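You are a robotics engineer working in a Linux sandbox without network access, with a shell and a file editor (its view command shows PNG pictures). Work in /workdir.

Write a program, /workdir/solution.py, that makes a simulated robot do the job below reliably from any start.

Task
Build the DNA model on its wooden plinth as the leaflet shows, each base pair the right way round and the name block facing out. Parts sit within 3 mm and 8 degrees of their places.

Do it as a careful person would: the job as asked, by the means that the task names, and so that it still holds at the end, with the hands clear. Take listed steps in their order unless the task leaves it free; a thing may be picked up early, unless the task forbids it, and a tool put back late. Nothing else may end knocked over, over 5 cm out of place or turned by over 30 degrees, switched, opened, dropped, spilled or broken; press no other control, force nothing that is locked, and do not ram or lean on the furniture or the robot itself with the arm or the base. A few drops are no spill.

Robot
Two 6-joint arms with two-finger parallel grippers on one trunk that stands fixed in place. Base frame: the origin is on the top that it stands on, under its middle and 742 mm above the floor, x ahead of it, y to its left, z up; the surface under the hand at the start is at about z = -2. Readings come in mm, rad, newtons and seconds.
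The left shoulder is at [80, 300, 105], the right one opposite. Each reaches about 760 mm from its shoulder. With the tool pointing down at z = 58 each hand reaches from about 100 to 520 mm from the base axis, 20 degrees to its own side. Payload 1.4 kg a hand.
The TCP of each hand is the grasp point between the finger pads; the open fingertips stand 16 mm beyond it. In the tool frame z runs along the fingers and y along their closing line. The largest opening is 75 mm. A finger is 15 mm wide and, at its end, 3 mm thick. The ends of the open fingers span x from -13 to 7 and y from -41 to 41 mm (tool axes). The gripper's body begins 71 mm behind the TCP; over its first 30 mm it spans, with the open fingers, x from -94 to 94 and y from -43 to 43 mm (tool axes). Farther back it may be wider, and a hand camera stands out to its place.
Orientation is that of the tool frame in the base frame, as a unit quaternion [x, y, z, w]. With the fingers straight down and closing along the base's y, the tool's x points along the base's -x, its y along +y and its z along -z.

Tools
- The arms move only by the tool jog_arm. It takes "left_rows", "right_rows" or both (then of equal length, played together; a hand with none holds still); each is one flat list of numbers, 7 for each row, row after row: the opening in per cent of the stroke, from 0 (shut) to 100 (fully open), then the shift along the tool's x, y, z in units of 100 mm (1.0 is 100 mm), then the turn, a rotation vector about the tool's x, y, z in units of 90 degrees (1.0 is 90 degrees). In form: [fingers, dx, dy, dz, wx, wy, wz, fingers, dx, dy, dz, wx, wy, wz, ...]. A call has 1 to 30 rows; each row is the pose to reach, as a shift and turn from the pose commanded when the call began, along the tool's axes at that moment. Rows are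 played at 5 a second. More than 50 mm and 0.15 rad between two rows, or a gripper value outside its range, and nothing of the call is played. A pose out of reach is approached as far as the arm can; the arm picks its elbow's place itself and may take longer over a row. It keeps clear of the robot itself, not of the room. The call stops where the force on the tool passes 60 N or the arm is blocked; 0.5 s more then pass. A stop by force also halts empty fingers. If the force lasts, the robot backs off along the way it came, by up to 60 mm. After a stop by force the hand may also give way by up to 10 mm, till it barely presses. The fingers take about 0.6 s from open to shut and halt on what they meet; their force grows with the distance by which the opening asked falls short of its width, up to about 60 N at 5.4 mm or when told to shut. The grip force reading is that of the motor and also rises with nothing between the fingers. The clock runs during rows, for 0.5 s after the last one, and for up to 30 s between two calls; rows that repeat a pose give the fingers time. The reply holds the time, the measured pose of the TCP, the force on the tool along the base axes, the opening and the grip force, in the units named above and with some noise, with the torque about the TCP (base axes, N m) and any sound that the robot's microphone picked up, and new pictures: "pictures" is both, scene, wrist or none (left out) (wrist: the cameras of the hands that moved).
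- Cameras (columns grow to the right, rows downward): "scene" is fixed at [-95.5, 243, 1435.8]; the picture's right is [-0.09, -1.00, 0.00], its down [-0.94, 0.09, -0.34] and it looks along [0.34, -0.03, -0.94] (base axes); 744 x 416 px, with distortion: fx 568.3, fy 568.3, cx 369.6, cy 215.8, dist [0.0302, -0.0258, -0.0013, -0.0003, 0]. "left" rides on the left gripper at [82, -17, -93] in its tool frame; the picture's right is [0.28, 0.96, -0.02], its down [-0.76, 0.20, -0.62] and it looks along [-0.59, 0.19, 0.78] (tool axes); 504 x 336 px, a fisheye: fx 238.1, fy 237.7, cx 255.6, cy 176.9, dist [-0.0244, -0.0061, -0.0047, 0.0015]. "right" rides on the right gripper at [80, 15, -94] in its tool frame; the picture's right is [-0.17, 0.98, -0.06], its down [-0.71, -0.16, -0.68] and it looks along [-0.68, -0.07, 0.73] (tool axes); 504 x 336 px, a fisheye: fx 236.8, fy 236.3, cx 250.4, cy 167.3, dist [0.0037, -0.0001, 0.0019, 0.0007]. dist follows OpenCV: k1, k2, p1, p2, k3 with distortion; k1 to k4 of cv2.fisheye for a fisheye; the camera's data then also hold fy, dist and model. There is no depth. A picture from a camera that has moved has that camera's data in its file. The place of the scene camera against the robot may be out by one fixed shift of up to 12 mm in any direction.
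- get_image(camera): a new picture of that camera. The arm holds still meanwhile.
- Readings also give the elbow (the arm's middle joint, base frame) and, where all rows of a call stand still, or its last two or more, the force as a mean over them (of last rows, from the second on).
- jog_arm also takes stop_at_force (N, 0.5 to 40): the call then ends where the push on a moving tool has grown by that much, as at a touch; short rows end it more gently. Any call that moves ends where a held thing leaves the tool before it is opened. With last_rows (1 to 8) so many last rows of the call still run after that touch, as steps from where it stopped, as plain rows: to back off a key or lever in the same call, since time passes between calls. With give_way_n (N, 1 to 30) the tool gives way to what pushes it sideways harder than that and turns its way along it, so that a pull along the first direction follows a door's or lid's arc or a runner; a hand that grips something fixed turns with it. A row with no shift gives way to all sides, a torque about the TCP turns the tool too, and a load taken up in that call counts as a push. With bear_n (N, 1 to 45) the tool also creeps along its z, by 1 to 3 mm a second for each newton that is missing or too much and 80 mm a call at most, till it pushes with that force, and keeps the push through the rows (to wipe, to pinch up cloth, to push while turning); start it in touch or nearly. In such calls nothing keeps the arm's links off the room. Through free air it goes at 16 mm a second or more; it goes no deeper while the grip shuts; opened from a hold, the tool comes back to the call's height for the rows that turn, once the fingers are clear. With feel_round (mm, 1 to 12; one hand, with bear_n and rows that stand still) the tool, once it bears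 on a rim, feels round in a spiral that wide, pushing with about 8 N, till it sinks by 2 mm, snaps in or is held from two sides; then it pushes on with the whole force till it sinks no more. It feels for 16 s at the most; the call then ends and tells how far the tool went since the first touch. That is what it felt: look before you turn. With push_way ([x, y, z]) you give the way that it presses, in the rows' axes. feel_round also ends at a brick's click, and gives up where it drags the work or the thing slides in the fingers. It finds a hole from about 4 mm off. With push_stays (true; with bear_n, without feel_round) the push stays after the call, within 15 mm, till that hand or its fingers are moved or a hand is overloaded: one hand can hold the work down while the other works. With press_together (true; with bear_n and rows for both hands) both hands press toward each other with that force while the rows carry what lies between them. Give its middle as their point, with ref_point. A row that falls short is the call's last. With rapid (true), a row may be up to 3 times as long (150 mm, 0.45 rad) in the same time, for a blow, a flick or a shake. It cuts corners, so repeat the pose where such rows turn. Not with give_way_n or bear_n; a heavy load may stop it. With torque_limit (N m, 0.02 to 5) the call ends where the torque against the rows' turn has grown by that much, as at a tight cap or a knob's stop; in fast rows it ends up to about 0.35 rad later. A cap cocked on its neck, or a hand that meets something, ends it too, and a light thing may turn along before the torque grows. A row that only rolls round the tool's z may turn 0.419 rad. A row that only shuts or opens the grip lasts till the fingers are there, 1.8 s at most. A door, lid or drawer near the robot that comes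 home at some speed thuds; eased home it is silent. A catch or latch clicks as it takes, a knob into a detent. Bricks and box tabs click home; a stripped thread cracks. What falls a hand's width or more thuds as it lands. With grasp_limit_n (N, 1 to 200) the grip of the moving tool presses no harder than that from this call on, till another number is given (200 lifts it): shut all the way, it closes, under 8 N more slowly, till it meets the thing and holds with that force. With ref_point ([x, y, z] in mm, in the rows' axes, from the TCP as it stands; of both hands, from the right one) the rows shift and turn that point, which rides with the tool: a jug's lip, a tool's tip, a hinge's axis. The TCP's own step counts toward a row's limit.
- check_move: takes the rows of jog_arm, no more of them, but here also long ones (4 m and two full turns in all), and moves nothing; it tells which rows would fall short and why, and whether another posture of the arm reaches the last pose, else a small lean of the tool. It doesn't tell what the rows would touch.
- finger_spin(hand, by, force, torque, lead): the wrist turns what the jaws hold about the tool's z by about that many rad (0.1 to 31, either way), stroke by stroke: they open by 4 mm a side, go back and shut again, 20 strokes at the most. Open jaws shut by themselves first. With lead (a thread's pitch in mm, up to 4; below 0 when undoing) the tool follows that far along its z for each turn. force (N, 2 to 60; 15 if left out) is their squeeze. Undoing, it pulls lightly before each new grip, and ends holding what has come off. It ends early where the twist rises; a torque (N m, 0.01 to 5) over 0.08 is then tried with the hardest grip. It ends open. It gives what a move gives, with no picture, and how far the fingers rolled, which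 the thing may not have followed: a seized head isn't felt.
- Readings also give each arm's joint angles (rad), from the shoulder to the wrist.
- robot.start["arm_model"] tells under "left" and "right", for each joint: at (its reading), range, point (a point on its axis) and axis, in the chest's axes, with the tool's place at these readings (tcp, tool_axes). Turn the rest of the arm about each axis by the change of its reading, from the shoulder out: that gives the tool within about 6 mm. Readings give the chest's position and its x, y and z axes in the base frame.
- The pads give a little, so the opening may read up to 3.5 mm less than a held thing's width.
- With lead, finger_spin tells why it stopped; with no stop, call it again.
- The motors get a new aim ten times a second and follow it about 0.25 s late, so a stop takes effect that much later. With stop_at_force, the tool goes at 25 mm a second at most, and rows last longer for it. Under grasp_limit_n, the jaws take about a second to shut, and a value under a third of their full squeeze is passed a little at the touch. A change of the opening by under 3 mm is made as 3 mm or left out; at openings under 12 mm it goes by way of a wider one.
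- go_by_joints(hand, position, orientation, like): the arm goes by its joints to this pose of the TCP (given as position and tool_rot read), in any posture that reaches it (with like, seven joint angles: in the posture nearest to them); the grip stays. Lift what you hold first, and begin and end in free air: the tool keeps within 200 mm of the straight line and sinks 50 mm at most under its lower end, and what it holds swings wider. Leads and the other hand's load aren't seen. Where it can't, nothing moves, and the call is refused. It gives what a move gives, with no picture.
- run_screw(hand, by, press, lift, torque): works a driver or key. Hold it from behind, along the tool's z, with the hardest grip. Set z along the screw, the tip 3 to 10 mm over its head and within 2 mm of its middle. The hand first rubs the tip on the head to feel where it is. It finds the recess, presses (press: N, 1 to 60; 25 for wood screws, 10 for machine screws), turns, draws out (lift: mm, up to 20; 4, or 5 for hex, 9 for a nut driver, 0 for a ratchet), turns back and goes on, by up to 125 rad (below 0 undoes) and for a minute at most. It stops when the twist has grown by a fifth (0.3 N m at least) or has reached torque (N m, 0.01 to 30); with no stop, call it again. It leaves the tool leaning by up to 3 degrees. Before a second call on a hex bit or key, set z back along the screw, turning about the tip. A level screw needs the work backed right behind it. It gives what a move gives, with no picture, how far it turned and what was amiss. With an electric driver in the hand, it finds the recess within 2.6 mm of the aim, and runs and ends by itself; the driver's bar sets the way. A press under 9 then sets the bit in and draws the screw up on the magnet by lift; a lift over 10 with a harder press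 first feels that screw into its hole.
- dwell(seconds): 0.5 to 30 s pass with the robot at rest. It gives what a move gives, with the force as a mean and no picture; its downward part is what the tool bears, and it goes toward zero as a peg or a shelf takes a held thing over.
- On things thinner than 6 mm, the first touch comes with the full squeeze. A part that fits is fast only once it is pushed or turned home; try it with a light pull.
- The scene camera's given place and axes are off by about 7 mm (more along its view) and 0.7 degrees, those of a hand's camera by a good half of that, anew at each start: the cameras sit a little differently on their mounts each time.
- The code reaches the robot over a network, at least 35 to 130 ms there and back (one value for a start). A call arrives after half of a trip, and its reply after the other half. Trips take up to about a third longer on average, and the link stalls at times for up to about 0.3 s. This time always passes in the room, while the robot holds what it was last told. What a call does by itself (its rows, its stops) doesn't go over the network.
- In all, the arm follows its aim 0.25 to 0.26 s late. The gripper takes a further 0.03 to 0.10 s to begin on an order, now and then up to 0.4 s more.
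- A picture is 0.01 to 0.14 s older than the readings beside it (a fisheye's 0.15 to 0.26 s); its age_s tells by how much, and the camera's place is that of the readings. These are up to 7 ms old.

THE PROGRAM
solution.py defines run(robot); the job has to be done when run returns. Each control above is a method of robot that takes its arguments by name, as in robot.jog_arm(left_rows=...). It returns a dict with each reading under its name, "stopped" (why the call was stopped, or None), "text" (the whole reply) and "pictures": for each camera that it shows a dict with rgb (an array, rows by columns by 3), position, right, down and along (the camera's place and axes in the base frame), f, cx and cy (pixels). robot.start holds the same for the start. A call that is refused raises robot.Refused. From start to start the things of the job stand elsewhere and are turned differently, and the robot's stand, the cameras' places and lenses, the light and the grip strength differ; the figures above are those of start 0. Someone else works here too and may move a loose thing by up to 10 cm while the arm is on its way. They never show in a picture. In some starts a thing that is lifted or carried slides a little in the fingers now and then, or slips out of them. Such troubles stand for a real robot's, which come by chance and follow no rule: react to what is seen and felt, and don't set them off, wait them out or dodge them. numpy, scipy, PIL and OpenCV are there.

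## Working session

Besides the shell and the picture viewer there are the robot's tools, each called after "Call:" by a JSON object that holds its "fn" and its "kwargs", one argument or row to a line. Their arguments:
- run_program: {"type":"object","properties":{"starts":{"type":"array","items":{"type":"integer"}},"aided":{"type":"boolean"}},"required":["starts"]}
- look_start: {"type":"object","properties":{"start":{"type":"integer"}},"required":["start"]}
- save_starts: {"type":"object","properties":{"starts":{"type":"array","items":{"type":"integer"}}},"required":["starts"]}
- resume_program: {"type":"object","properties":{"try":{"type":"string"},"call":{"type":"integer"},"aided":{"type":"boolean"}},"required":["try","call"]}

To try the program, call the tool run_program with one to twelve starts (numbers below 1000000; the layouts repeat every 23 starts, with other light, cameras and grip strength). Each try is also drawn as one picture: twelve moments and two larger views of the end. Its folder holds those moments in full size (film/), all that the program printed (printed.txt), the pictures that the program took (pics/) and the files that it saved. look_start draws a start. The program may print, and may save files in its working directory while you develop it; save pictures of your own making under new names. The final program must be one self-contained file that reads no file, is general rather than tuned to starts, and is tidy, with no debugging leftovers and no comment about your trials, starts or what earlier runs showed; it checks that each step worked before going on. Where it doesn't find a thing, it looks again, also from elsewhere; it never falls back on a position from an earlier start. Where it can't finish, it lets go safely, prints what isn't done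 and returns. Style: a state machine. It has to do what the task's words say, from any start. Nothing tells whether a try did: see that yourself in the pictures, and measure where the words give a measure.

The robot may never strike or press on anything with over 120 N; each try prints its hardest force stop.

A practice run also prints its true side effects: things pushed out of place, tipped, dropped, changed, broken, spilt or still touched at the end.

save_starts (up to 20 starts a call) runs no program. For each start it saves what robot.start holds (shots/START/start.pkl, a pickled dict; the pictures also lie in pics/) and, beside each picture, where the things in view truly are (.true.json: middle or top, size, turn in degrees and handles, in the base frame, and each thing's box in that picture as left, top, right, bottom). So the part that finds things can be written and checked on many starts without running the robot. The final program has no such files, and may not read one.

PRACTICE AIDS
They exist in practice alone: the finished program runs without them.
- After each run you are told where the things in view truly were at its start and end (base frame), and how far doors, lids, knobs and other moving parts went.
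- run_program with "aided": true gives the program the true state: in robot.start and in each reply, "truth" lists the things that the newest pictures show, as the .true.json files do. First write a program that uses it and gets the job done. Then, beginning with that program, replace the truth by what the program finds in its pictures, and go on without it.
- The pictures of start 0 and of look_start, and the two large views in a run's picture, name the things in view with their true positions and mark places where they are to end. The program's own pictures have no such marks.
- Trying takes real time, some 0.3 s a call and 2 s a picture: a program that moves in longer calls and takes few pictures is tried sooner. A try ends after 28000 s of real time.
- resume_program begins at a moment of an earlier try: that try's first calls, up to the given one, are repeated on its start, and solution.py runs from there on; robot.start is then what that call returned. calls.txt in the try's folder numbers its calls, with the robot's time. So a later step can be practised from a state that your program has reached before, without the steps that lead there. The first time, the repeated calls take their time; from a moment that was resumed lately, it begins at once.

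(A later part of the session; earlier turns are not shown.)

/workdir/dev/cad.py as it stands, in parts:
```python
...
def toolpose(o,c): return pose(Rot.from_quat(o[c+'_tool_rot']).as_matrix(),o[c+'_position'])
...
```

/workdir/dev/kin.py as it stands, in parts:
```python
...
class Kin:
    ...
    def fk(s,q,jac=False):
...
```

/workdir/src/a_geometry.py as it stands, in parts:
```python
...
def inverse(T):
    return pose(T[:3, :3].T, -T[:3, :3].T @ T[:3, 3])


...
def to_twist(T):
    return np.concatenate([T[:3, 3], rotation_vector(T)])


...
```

```bash
cd /workdir/dev; python3 -c "import matplotlib; print(matplotlib.__version__)"; cat > t.py <<'E'
from cad import *
import kin,glob
cols=[]
for f in sorted(glob.glob('/workdir/runs/00[6-9]*/log.pkl')):
    log=pickle.load(open(f,'rb')); K=kin.Kin(log[0][2],'left'); c=[];prev=None;st=[]
    N=[]
    for n,k,o in log[1:]:
        if 'qcmd' not in o: continue
        C=K.fk(o['qcmd']); M=toolpose(o,'left'); q=np.array(o['left_joint angles'])[kin.J]
        N.append(to_twist(inverse(K.fk(q))@M)/[1,1,1,DEG,DEG,DEG])
        st.append('%5.1f '%o['clock']+' '.join('%4.1f'%v for v in (C[:3,3]-prev if prev is not None else (0,0,0)))); prev=C[:3,3]
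        c.append(' '.join('%4.1f'%v for v in (M-C)[:3,3])+(' q'+' '.join('%3d'%v for v in (q-o['qcmd'])*1000) if len(cols) in(0,2) else ''))
    cols.append(c); print(np.std(N,0),np.mean(N,0))
for r in zip(st,*cols): print(' | '.join(r))
E
python3 t.py
```

```text
[0.26 0.19 0.28 0.03 0.06 0.06] [ 0.16 -0.15 -0.08  0.03  0.05  0.  ]
[0.23 0.19 0.18 0.02 0.05 0.05] [-0.11 -0.1   0.04  0.01 -0.    0.02]
[0.24 0.15 0.23 0.05 0.07 0.03] [-0.04 -0.17 -0.19  0.06 -0.03 -0.03]
[0.25 0.15 0.2  0.02 0.07 0.06] [ 0.    0.02 -0.03  0.02  0.    0.04]
  2.5  0.0  0.0  0.0 |  1.0 -1.6 -0.3 q  7   4  -3   0   2   2 |  0.9 -1.2 -0.6 |  1.0 -1.6 -0.3 q  7   6  -6   4   2   0 |  2.4  0.4 -1.2
  3.5  0.0  0.0  0.0 |  0.7 -1.1 -0.2 q  5   4  -3   0   2   2 |  0.8 -0.9 -0.5 | -0.1 -1.5 -0.6 q  5   6  -1   4   2   0 |  2.1  0.7 -1.3
  4.7  0.0  0.0  0.0 |  0.7 -1.1 -0.2 q  5   4  -3   0   2   2 |  0.8 -0.9 -0.5 | -0.1 -1.5 -0.6 q  5   6  -1   4   2   0 |  2.1  0.7 -1.3
  5.7  0.0  0.0  0.0 |  0.7 -1.1 -0.2 q  5   4  -3   0   2   2 |  0.8 -0.9 -0.5 | -0.1 -1.5 -0.6 q  5   6  -1   4   2   0 |  2.1  0.7 -1.3
  6.8  0.0  0.0  0.0 |  0.7 -1.1 -0.2 q  5   4  -3   0   2   2 |  0.8 -0.9 -0.5 | -0.1 -1.5 -0.6 q  5   6  -1   4   2   0 |  2.1  0.7 -1.3
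  7.9  0.0  0.0  0.0 |  0.7 -1.1 -0.2 q  5   4  -3   0   2   2 |  0.8 -0.9 -0.5 | -0.1 -1.5 -0.6 q  5   6  -1   4   2   0 |  2.1  0.7 -1.3
  9.0  0.0  0.0  0.0 |  0.7 -1.1 -0.2 q  5   4  -3   0   2   2 |  0.8 -0.9 -0.5 | -0.1 -1.5 -0.6 q  5   6  -1   4   2   0 |  2.1  0.7 -1.3
  9.8  0.5 -0.0  0.0 |  0.3 -0.8 -0.1 q  3   2  -1   0   2   1 |  0.2 -0.9 -0.5 | -0.6 -1.5 -0.6 q  4   4  -1   4   2   0 |  1.6  0.6 -1.1
 10.7  0.5 -0.0  0.0 | -0.1 -0.8 -0.2 q  3   0   0   0   2   1 |  0.0 -0.2 -0.7 | -1.1 -1.5 -0.6 q  4   2   2   4   2   0 |  1.1  0.6 -1.1
 11.5  0.5 -0.0  0.0 | -0.6 -0.8 -0.1 q  2  -1   3   0   2   0 | -0.5 -0.3 -0.6 | -1.6 -1.2 -0.7 q  3   1   4   4   2  -1 |  0.7  0.4 -1.1
 12.3  0.5 -0.0  0.0 | -0.8 -0.8 -0.2 q  3  -3   3   0   2   0 | -1.0 -0.3 -0.6 | -0.9 -0.9  0.2 q  3   0   0   3   2  -1 |  0.2  0.4 -1.1
 13.1  0.0  0.0  0.0 | -0.8 -0.8 -0.2 q  3  -3   3   0   2   0 | -1.0 -0.3 -0.6 | -0.9 -0.9  0.2 q  3   0   1   3   2  -1 |  0.2  0.4 -1.1
 13.9  0.0  0.0  0.0 | -0.8 -0.8 -0.2 q  3  -3   3   0   2   0 | -1.0 -0.3 -0.6 | -0.9 -0.9  0.2 q  3   0   1   3   2  -1 |  0.2  0.4 -1.1
 14.7 -0.5  0.0 -0.0 | -0.5 -0.6  0.0 q  2  -1   3   0   2   0 | -0.5 -0.3 -0.6 | -0.4 -1.0  0.2 q  3   1   0   4   2  -1 |  0.3 -0.1 -1.1
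 15.5 -0.5  0.0 -0.0 |  0.1 -0.7 -0.1 q  3   0   0   0   2   1 |  0.2 -0.3 -0.6 |  0.1 -1.1  0.3 q  4   2  -2   4   2   0 |  0.7  0.2 -1.2
 16.3 -0.5  0.0 -0.0 |  0.6 -0.7 -0.1 q  3   2  -1   0   2   1 |  0.7 -0.3 -0.6 |  0.4 -0.5  0.2 q  3   4  -4   4   2   0 |  1.2  0.2 -1.2
 17.1 -0.5  0.0 -0.0 |  1.0 -0.5 -0.1 q  4   4  -3   0   2   2 |  0.1 -0.3 -0.9 |  0.9 -0.5  0.2 q  4   6  -6   4   2   0 |  1.3  0.4 -0.8
 17.9  0.0  0.0  0.0 |  1.0 -0.5 -0.1 q  4   4  -3   0   2   2 |  0.1 -0.3 -0.9 |  0.9 -0.5  0.2 q  4   6  -6   4   2   0 |  1.3  0.3 -0.8
 18.7  0.0  0.0  0.0 |  1.0 -0.5 -0.1 q  4   4  -3   0   2   2 |  0.1 -0.3 -0.9 |  0.9 -0.5  0.2 q  4   6  -6   4   2   0 |  1.3  0.3 -0.8
 19.5  2.0 -0.0  0.0 | -0.7 -0.6 -0.1 q  2  -1   3   0   2   0 | -0.7 -0.5 -0.3 | -1.0 -0.9  0.2 q  3   0   1   3   2  -1 | -0.5 -0.0 -1.0
 20.3  0.0  0.0  0.0 | -0.7 -0.6  0.0 q  2  -1   3   0   2   0 | -0.7 -0.4 -0.3 | -0.9 -0.9  0.1 q  3   0   1   3   2  -1 | -0.5 -0.0 -0.9
 21.1 -2.0  0.0 -0.0 |  1.3 -0.6  0.0 q  4   6  -5   0   2   2 |  0.9  0.2 -0.4 |  0.9 -0.6  0.2 q  4   6  -6   4   2   0 |  1.3  0.5 -0.7
 21.9  0.0  0.0  0.0 |  1.3 -0.5  0.0 q  4   6  -5   0   2   2 |  0.9  0.1 -0.4 |  0.9 -0.6  0.2 q  4   6  -6   4   2   0 |  1.4  0.4 -0.7
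 22.7 -0.0  0.5 -0.0 |  1.2 -0.7  0.0 q  3   5  -4   0   2   1 |  0.9 -0.4 -0.4 |  0.8 -1.0  0.2 q  5   5  -6   4   2   1 |  1.4 -0.1 -0.7
 23.5 -0.0  0.5 -0.0 |  1.2 -1.1 -0.2 q  5   5  -3   0   2   3 |  0.8 -0.4 -0.5 | -0.3 -0.8 -0.3 q  3   5  -4   4   2   1 |  1.1  0.1 -0.5
 24.3 -0.0  0.5 -0.0 |  0.8 -0.3  0.1 q  2   4  -3   0   2   1 |  0.6 -0.5 -0.4 |  0.1 -0.8 -0.4 q  2   4  -3   4   2   1 |  0.9  0.3 -0.7
 25.1 -0.0  0.5 -0.0 |  0.7 -0.6  0.2 q  4   3  -2   0   2   3 |  0.5 -0.6 -0.4 |  0.1 -1.3 -0.4 q  4   4  -3   4   2   3 |  0.6  0.3 -0.6
 25.9  0.0  0.0  0.0 |  0.8 -0.7  0.1 q  4   3  -2   0   2   3 |  0.5 -0.6 -0.4 |  0.1 -1.3 -0.4 q  4   4  -3   4   2   3 |  0.6  0.3 -0.6
 26.7  0.0  0.0  0.0 |  0.8 -0.7  0.1 q  4   3  -2   0   2   3 |  0.5 -0.6 -0.4 |  0.0 -1.3 -0.4 q  4   4  -3   4   2   3 |  0.6  0.3 -0.6
 27.5  0.0 -0.5  0.0 |  0.8 -0.2  0.1 q  2   4  -3   0   2   1 |  0.5 -0.1 -0.4 |  0.0 -0.8 -0.4 q  2   4  -3   4   2   1 |  0.9  0.1 -0.7
 28.4  0.0 -0.5  0.0 |  1.3 -0.8 -0.1 q  5   5  -3   0   2   1 |  0.5  0.4 -0.4 |  0.0 -0.3 -0.4 q  1   5  -4   4   2   0 |  0.9  0.6 -0.8
 29.1  0.0 -0.5  0.0 |  1.0  0.4  0.0 q  1   5  -4   0   2  -1 |  0.5 -0.1 -0.3 |  0.1 -0.1 -0.4 q  0   5  -5   4   2  -1 |  0.9  1.1 -0.8
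 30.0  0.0 -0.5  0.0 |  1.0  0.2  0.0 q  2   6  -5   0   2  -1 |  0.4  0.8 -0.4 |  0.2  0.2 -0.4 q  0   6  -5   4   2  -2 |  0.7  1.4 -0.5
 30.8  0.0  0.0  0.0 |  1.0  0.3  0.0 q  2   6  -5   0   2  -1 |  0.4  0.8 -0.4 |  0.2  0.2 -0.4 q  0   6  -5   4   2  -2 |  0.7  1.4 -0.5
 31.6  0.0  0.0  0.0 |  1.0  0.3  0.0 q  2   6  -5   0   2  -1 |  0.4  0.8 -0.4 |  0.2  0.2 -0.4 q  0   6  -5   4   2  -2 |  0.7  1.4 -0.5
 32.4 -0.0  2.0 -0.0 |  0.7 -0.6 -0.2 q  3   3  -2   0   2   1 |  0.2 -0.8 -0.6 |  0.0 -1.1 -0.4 q  4   4  -3   4   2   1 |  0.7  0.4 -0.3
 33.2  0.0  0.0  0.0 |  0.7 -0.6 -0.2 q  4   3  -2   0   2   1 |  0.2 -0.8 -0.5 |  0.0 -1.1 -0.4 q  4   4  -3   4   2   1 |  0.7  0.3 -0.3
 34.0  0.0 -2.0  0.0 |  0.9  0.2 -0.7 q  2   6  -3   0   2  -2 |  0.3  0.5 -0.7 |  0.1  0.2 -0.3 q  0   6  -3   4   2  -2 |  0.3  1.0 -0.6
 34.8  0.0  0.0  0.0 |  0.8  0.5 -0.5 q  0   6  -3   0   2  -2 |  0.3  0.5 -0.7 |  0.0  0.3 -0.3 q  0   6  -3   4   2  -2 |  0.3  1.1 -0.6
 35.6  0.0 -0.0  0.5 |  0.8  0.5 -1.0 q  0   6  -1  -1   2  -2 |  0.2  0.7 -1.2 |  0.0  0.3 -0.8 q  0   6  -1   2   2  -2 |  0.3  1.0 -1.1
 36.4  0.0 -0.0  0.5 |  0.5  0.6 -1.5 q  0   6  -1  -1   2  -2 |  0.2  0.7 -1.7 |  0.0  0.3 -1.3 q  0   6   0   0   2  -2 |  0.3  1.0 -1.6
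 37.2  0.0 -0.0  0.5 |  0.0 -0.3 -1.5 q  2   4   0  -1   2  -2 |  0.0  0.3 -1.9 | -0.3  0.3 -1.7 q  0   6   0  -1   2  -2 |  0.0  0.8 -2.1
 38.0  0.0 -0.0  0.5 | -0.3 -0.1 -2.0 q  0   4   2  -2   2  -2 | -0.1  0.6 -2.4 | -0.2  0.3 -2.2 q  0   7   1  -3   2  -2 |  0.0  0.8 -2.6
 38.8  0.0  0.0  0.0 | -0.3 -0.1 -2.0 q  0   4   2  -2   2  -2 | -0.1  0.6 -2.4 | -0.2  0.3 -2.2 q  0   7   1  -3   2  -2 |  0.0  0.8 -2.6
 39.6  0.0  0.0  0.0 | -0.3 -0.1 -2.0 q  0   4   2  -2   2  -2 | -0.1  0.6 -2.4 | -0.2  0.3 -2.2 q  0   7   1  -3   2  -2 |  0.0  0.8 -2.6
 40.5 -0.0  0.0 -0.5 | -0.3 -0.1 -1.5 q  0   4   0   0   2  -2 | -0.1  0.6 -1.9 | -0.2  0.3 -1.7 q  0   6   0  -1   2  -2 |  0.0  0.8 -2.1
 41.3 -0.0  0.0 -0.5 | -0.3 -0.1 -1.0 q  0   4  -1   1   2  -2 | -0.1  0.6 -1.4 | -0.2  0.3 -1.2 q  0   6  -2   0   2  -2 |  0.0  0.8 -1.6
 42.1 -0.0  0.0 -0.5 | -0.3 -0.1 -0.5 q  0   4  -3   3   2  -2 | -0.1  0.8 -1.0 | -0.2  0.3 -0.8 q  0   6  -1   2   2  -2 |  0.1  0.8 -1.1
 42.9 -0.0  0.0 -0.5 | -0.1 -0.0 -0.1 q  0   4  -5   4   2  -2 |  0.0  0.5 -0.5 | -0.2  0.3 -0.3 q  0   6  -3   4   2  -2 |  0.0  0.8 -0.6
 43.7  0.0  0.0  0.0 | -0.1 -0.0 -0.1 q  0   4  -5   4   2  -2 |  0.0  0.5 -0.5 | -0.2  0.3 -0.3 q  0   6  -3   4   2  -2 |  0.0  0.8 -0.6
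 44.5  0.0  0.0  0.0 | -0.1 -0.0 -0.1 q  0   4  -5   4   2  -2 |  0.0  0.5 -0.5 | -0.2  0.3 -0.3 q  0   6  -3   4   2  -2 |  0.0  0.8 -0.6
 45.3  0.0 -0.0  2.0 | -0.7  0.1 -1.9 q  0   4   2   0   2  -2 | -0.2  0.1 -2.4 | -0.3  0.3 -2.2 q  0   7   1  -2   2  -2 | -0.9  0.6 -2.5
 46.1  0.0  0.0  0.0 | -0.7  0.1 -1.9 q  0   4   2  -2   2  -2 | -0.2  0.1 -2.4 | -0.3  0.3 -2.2 q  0   7   1  -2   2  -2 | -0.9  0.6 -2.5
 46.9 -0.0  0.0 -2.0 | -0.2 -0.0  0.0 q  2   4  -5   4   2  -2 |  0.3  0.5 -0.6 |  0.0  0.3 -0.6 q  0   6  -3   2   2  -2 | -0.5  1.1 -0.7
 47.8  0.0  0.0  0.0 | -0.2 -0.0  0.0 q  2   4  -5   4   2  -2 |  0.3  0.5 -0.5 | -0.1  0.3 -0.6 q  0   6  -3   2   2  -2 | -0.6  1.1 -0.6
 48.6 -0.0  0.0 -2.0 |  0.0  0.2  0.5 q  2   3  -5   5   2  -2 |  0.8  0.7  0.8 | -0.4  0.4  0.1 q  0   5  -5   6   2  -2 |  0.4  0.8  0.4
 49.4 -0.0  0.0 -2.0 |  0.0  0.2  1.3 q  0   2  -8   7   2  -2 |  0.4  0.5  0.8 | -0.7  0.4  0.1 q  0   4  -5   7   2  -2 | -0.1  0.7  0.3
 50.2 -0.0  0.0 -2.0 | -0.1  0.3  1.1 q  0   1  -5   7   2  -2 |  0.2  0.3  0.6 | -0.4  0.3 -0.4 q  0   4  -3   5   2  -2 |  0.0  0.9  0.3
 51.0 -0.0  0.0 -2.0 | -0.1  0.1  1.1 q  0   0  -5   6   2  -2 | -0.2  0.1  0.3 | -0.5  0.3  0.1 q  0   3  -3   6   2  -2 |  1.1  0.9  1.5
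 51.8 -0.0  0.0 -2.0 |  0.0  0.3  1.6 q  0   0  -7   6   2  -3 |  0.5  0.2  0.8 | -0.9  0.2  0.5 q  0   2  -3   7   2  -2 |  0.2  0.6  1.0
 52.6 -0.0  0.0 -2.0 |  0.3  0.4  1.6 q  0  -1  -4   5   2  -3 | -0.2 -0.2  0.7 | -0.2  0.2  1.5 q  0   1  -5   6   2  -2 |  0.2  0.9  0.8
 53.4  0.0  0.0  0.0 |  0.3  0.4  1.6 q  0  -1  -6   5   2  -3 | -0.1  0.1  0.7 | -0.2  0.2  1.5 q  0   1  -5   6   2  -2 |  0.2  0.9  0.8
 54.2  0.0  0.0  0.0 |  0.3  0.4  1.6 q  0  -1  -6   5   2  -3 | -0.1  0.1  0.7 | -0.2  0.2  1.5 q  0   1  -5   6   2  -2 |  0.2  0.9  0.8
 55.0  0.0 -0.0 12.0 | -1.0 -0.5 -2.9 q  2   4   6  -2   2  -1 | -1.8 -0.2 -3.0 | -0.9  0.5 -2.8 q -1   6   5  -2   2  -2 | -1.4  1.1 -3.2
 55.9  0.0  0.0  0.0 | -1.0 -0.5 -2.9 q  2   4   6  -4   2  -1 | -1.7 -0.2 -3.1 | -0.7  0.4 -2.9 q -1   6   5  -4   2  -2 | -0.9  0.3 -3.1
 56.7  0.0  0.0  0.0 | -1.0 -0.5 -2.9 q  2   4   6  -4   2  -1 | -1.7 -0.2 -3.1 | -0.7  0.4 -2.9 q -1   6   5  -4   2  -2 | -0.9  0.3 -3.1
 57.5 -0.0  0.0 -12.0 | -0.8  0.3  1.2 q  0  -1  -2   5   2  -3 |  0.1 -0.1  1.9 |  0.2  0.3  1.1 q  0   1  -5   5   2  -2 |  0.0  0.8  1.6
 58.3  0.0  0.0  0.0 | -0.7 -0.1  1.3 q  0  -1  -4   5   2  -2 | -0.1  0.4  2.0 |  0.2  0.2  1.2 q  0   1  -5   6   2  -2 | -0.1  1.1  1.6
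 59.1  0.0  0.0  0.0 | -0.7 -0.1  1.3 q  0  -1  -4   5   2  -2 | -0.1  0.4  2.0 |  0.2  0.2  1.2 q  0   1  -5   6   2  -2 | -0.1  1.1  1.6
 62.7  0.0  0.0  0.0 | -0.7 -0.1  1.3 q  0  -1  -4   5   2  -2 | -0.1  0.4  2.0 |  0.2  0.2  1.2 q  0   1  -5   6   2  -2 | -0.1  1.1  1.6
 66.3  0.0  0.0  0.0 | -0.7 -0.1  1.3 q  0  -1  -4   5   2  -2 | -0.1  0.4  2.0 |  0.2  0.2  1.2 q  0   1  -5   6   2  -2 | -0.1  1.1  1.6
 69.9  0.0  0.0  0.0 | -0.7 -0.1  1.3 q  0  -1  -4   5   2  -2 | -0.1  0.4  2.0 |  0.2  0.2  1.2 q  0   1  -5   6   2  -2 | -0.1  1.1  1.6Traceback (most recent call last):
  File "<string>", line 1, in <module>
    import matplotlib; print(matplotlib.__version__)
    ^^^^^^^^^^^^^^^^^
ModuleNotFoundError: No module named 'matplotlib'
```

```bash
cd /workdir && ls -la . src dev && cat src/a_geometry.py src/b_solids.py
```

```text
.:
total 48
drwxr-xr-x  9 agent agent 4096 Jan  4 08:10 .
drwxr-xr-x 22 root  root  4096 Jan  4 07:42 ..
drwxr-xr-x  2 agent agent 4096 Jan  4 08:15 dev
drwxr-xr-x  2 agent agent 4096 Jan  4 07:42 pics
drwxr-xr-x  9 agent agent 4096 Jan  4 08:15 runs
drwxr-xr-x 42 agent agent 4096 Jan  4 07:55 shots
-rw-r--r--  1 agent agent 4700 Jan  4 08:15 solution.py
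drwxr-xr-x  2 agent agent 4096 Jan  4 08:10 src
drwxr-xr-x  3 agent agent 4096 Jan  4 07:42 start0
drwxr-xr-x  2 agent agent 4096 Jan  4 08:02 view

dev:
total 264
drwxr-xr-x 2 agent agent  4096 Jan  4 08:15 .
drwxr-xr-x 9 agent agent  4096 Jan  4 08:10 ..
-rw-r--r-- 1 agent agent  2041 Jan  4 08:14 P.json
-rw-r--r-- 1 agent agent  5307 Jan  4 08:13 cad.py
-rw-r--r-- 1 agent agent 16430 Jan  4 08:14 cams.pkl
-rw-r--r-- 1 agent agent   761 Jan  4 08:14 fitarm.py
-rw-r--r-- 1 agent agent  2150 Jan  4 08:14 fitarm2.py
-rw-r--r-- 1 agent agent  2613 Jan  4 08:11 fitfinger.py
-rw-r--r-- 1 agent agent  4499 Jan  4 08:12 fitkit.py
-rw-r--r-- 1 agent agent  1959 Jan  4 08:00 kin.py
-rw-r--r-- 1 agent agent   691 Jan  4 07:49 mont.py
-rw-r--r-- 1 agent agent  1280 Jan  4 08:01 p1.py
-rw-r--r-- 1 agent agent  1715 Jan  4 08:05 p2.py
-rw-r--r-- 1 agent agent   428 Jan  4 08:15 p3.py
-rw-r--r-- 1 agent agent 81867 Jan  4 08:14 poses0.pkl
-rw-r--r-- 1 agent agent  2313 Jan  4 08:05 probe_head.py
-rw-r--r-- 1 agent agent  1068 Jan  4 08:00 reach.py
-rw-r--r-- 1 agent agent 59776 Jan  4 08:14 rows_left.pkl
-rw-r--r-- 1 agent agent 24348 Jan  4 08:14 rows_right.pkl
-rw-r--r-- 1 agent agent   867 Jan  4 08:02 show.py
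-rw-r--r-- 1 agent agent   787 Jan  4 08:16 t.py
-rw-r--r-- 1 agent agent   807 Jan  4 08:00 truths.py

src:
total 32
drwxr-xr-x 2 agent agent 4096 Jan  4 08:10 .
drwxr-xr-x 9 agent agent 4096 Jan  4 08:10 ..
-rw-r--r-- 1 agent agent 1667 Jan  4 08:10 a_geometry.py
-rw-r--r-- 1 agent agent 6812 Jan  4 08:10 b_solids.py
-rw-r--r-- 1 agent agent 9294 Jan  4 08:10 d_view.py
import itertools

import cv2
import numpy as np
from scipy.spatial import ConvexHull

# ---------------------------------------------------------------------------
# Geometry (mm and rad; a pose is a 4 x 4 matrix)
# ---------------------------------------------------------------------------

DEG = np.pi / 180
UP = np.array([0.0, 0.0, 1.0])


def unit(v):
    return v / np.maximum(np.linalg.norm(v, axis=-1, keepdims=True), 1e-12)


def wrap(angle, period=2 * np.pi):
    return (angle + period / 2) % period - period / 2


def rotation(vector):
    return cv2.Rodrigues(np.asarray(vector, float))[0]


def rotation_vector(R):
    sine = 0.5 * np.array([R[2, 1] - R[1, 2], R[0, 2] - R[2, 0], R[1, 0] - R[0, 1]])
    size, cosine = np.sqrt(sine @ sine), (R[0, 0] + R[1, 1] + R[2, 2] - 1) / 2
    if cosine < -0.99:
        return cv2.Rodrigues(np.ascontiguousarray(R[:3, :3]))[0].ravel()
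    return sine * (np.arctan2(size, cosine) / size if size > 1e-12 else 1.0)


def pose(R=None, p=(0.0, 0.0, 0.0)):
    T = np.eye(4)
    if R is not None:
        T[:3, :3] = R[:3, :3]
    T[:3, 3] = p
    return T


def shift(x=0.0, y=0.0, z=0.0):
    return pose(p=(x, y, z))


def turn(x=0.0, y=0.0, z=0.0):
    return pose(rotation((x, y, z)))


def inverse(T):
    return pose(T[:3, :3].T, -T[:3, :3].T @ T[:3, 3])


def apply(T, points):
    return np.asarray(points) @ T[:3, :3].T + T[:3, 3]


def from_twist(twist):
    return pose(rotation(twist[3:6]), twist[:3])


def to_twist(T):
    return np.concatenate([T[:3, 3], rotation_vector(T)])


def yaw_of(T):
    return np.arctan2(T[1, 0], T[0, 0])


def tilt_of(T):
    return np.arccos(np.clip(T[2, 2], -1.0, 1.0))


# ---------------------------------------------------------------------------
# Solid models
# ---------------------------------------------------------------------------

(UNKNOWN, TABLE, FINGER, GREY, PURPLE, ORANGE, GREEN, RED, YELLOW, BLUE, WOOD, STEEL, WHITE,
 BLACK) = range(14)

# How each material looks from above, as a share of the table's white.
PAINT = np.array([
    (0.5, 0.5, 0.5), (0.92, 0.92, 0.92), (0.22, 0.23, 0.22), (0.48, 0.52, 0.57),
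    (0.42, 0.27, 0.72), (0.95, 0.42, 0.22), (0.25, 0.60, 0.27), (0.88, 0.25, 0.27),
    (1.12, 0.92, 0.22), (0.18, 0.36, 0.82), (0.62, 0.45, 0.30), (0.62, 0.65, 0.72),
    (0.85, 0.87, 0.87), (0.18, 0.18, 0.19)])


def rectangle(x0, x1, y0, y1, z):
    return [(x0, y0, z), (x1, y0, z), (x1, y1, z), (x0, y1, z)]


def box(x0, x1, y0, y1, z0, z1):
    return np.array(rectangle(x0, x1, y0, y1, z0) + rectangle(x0, x1, y0, y1, z1), float)


def lathe(*rings, sides=20):
    """The corners of a solid of revolution, given as (radius, height) rings."""
    a = np.arange(sides) * 2 * np.pi / sides
    return np.vstack([np.c_[r * np.cos(a), r * np.sin(a), np.full(sides, z)] for r, z in rings])


def rod(start, end, radius):
    axis = np.subtract(end, start)
    side = unit(np.cross(axis, UP))
    frame = pose(np.c_[side, np.cross(unit(axis), side), unit(axis)], start)
    return apply(frame, lathe((radius, 0.0), (radius, np.linalg.norm(axis)), sides=10))


def peg(half_x, half_y, z0, z1, chamfer):
    x, y = half_x - chamfer, half_y - chamfer
    return np.vstack([box(-half_x, half_x, -half_y, half_y, z0, z1 - chamfer),
                      rectangle(-x, x, -y, y, z1)])


class Shape:
    """Convex solids (corners, material) and balls (centre, radius, material) in one frame."""

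    def __init__(self, solids, balls=(), spacing=1.5):
        self.material = np.array([s[1] for s in solids] + [b[2] for b in balls])
        self.solid_count = len(solids)
        hulls = [ConvexHull(s[0]) for s in solids]
        middles = [(h.min_bound + h.max_bound) / 2 for h in hulls]
        self.centres = np.array(middles + [b[0] for b in balls], float)
        self.radii = np.array([np.linalg.norm(h.points - m, axis=1).max()
                               for h, m in zip(hulls, middles)] + [b[1] for b in balls])
        faces = [np.unique(h.equations.round(6) + 0.0, axis=0) for h in hulls]
        most = max(len(f) for f in faces)
        self.planes = np.array([np.resize(f, (most, 4)) for f in faces])
        self.corners = np.vstack([h.points for h in hulls])
        self.reach = max([np.linalg.norm(self.corners, axis=1).max()]
                         + [np.linalg.norm(b[0]) + b[1] for b in balls])
        self._sample_edges(hulls, spacing)

    def _sample_edges(self, hulls, spacing):
        rows, first = [], 0
        for number, hull in enumerate(hulls):
            for face, corner in itertools.product(range(len(hull.simplices)), range(3)):
                other = hull.neighbors[face, corner]
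                a, b = hull.equations[face, :3], hull.equations[other, :3]
                if other < face or a @ b > 0.9999:
                    continue
                i, j = np.delete(hull.simplices[face], corner)
                count = max(1, int(np.linalg.norm(hull.points[i] - hull.points[j]) / spacing))
                rows += [(first + i, first + j, number, (k + 0.5) / count, *a, *b)
                         for k in range(count)]
            first += len(hull.points)
        rows = np.array(rows)
        self.edge_ends, self.edge_solid = rows[:, :2].astype(int), rows[:, 2].astype(int)
        self.edge_share, self.face_a, self.face_b = rows[:, 3:4], rows[:, 4:7], rows[:, 7:10]
        start, end = self.corners[self.edge_ends.T]
        self.edge_points = start + (end - start) * self.edge_share
        self.edge_ways = unit(end - start)
        self.edge_sharp = (self.face_a * self.face_b).sum(1) < 0.5

    def contour(self, eye):
        """Points, directions and solids of the edges that may show from the eye."""
        sight = self.edge_points - eye
        a, b = (sight * self.face_a).sum(1) < 0, (sight * self.face_b).sum(1) < 0
        shown = np.flatnonzero((a ^ b) | (a & b & self.edge_sharp))
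        points, ways = [self.edge_points[shown]], [self.edge_ways[shown]]
        solids = [self.edge_solid[shown]]
        angles = np.arange(24)[:, None] * np.pi / 12
        for k in range(self.solid_count, len(self.radii)):
            axis, radius = self.centres[k] - eye, self.radii[k]
            ratio = radius / np.linalg.norm(axis)
            u = unit(np.cross(axis, (0.3, 0.5, 0.1)))
            v = np.cross(unit(axis), u)
            ring = np.sqrt(max(1 - ratio ** 2, 0.0)) * (np.cos(angles) * u + np.sin(angles) * v)
            points.append(self.centres[k] + radius * (ring - ratio * unit(axis)))
            ways.append(np.cos(angles) * v - np.sin(angles) * u)
            solids.append(np.full(len(angles), k))
        return np.vstack(points), np.vstack(ways), np.concatenate(solids)

    def cast(self, eye, rays):
        """For the rays that hit: their numbers, the depth, the solid and its normal there."""
        offset = self.centres - eye
        along = rays @ offset.T
        room = self.radii ** 2 - (offset ** 2).sum(1) + along ** 2
        ray, solid = np.nonzero((room > 0) & (along > -self.radii))
        depth = along[ray, solid] - np.sqrt(room[ray, solid])
        normal = (rays[ray] * depth[:, None] - offset[solid]) / self.radii[solid, None]
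        flat = np.flatnonzero(solid < self.solid_count)
        if len(flat):
            faces = self.planes[solid[flat], :, :3]
            slope = np.einsum("mpj,mj->mp", faces, rays[ray[flat]]) + 1e-12
            meet = -(self.planes[..., :3] @ eye + self.planes[..., 3])[solid[flat]] / slope
            entries = np.where(slope < 0, meet, -np.inf)
            face, rows = entries.argmax(1), np.arange(len(flat))
            entry, leave = entries[rows, face], np.where(slope > 0, meet, np.inf).min(1)
            depth[flat] = np.where(entry < leave, entry, -1.0)
            normal[flat] = faces[rows, face]
        order = np.flatnonzero(depth > 0)
        order = order[np.argsort(depth[order])]
        nearest = order[np.unique(ray[order], return_index=True)[1]]
        return ray[nearest], depth[nearest], solid[nearest], normal[nearest]

    def distance(self, points):
        """How far each point lies outside the shape, at the least."""
        far = np.linalg.norm(points[:, None] - self.centres, axis=2) - self.radii
        planes = (points @ self.planes[..., :3].reshape(-1, 3).T + self.planes[..., 3].ravel())
        planes = planes.reshape(len(points), *self.planes.shape[:2]).max(2)
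        far[:, :self.solid_count] = np.maximum(far[:, :self.solid_count], planes)
        return far.min(1)
```

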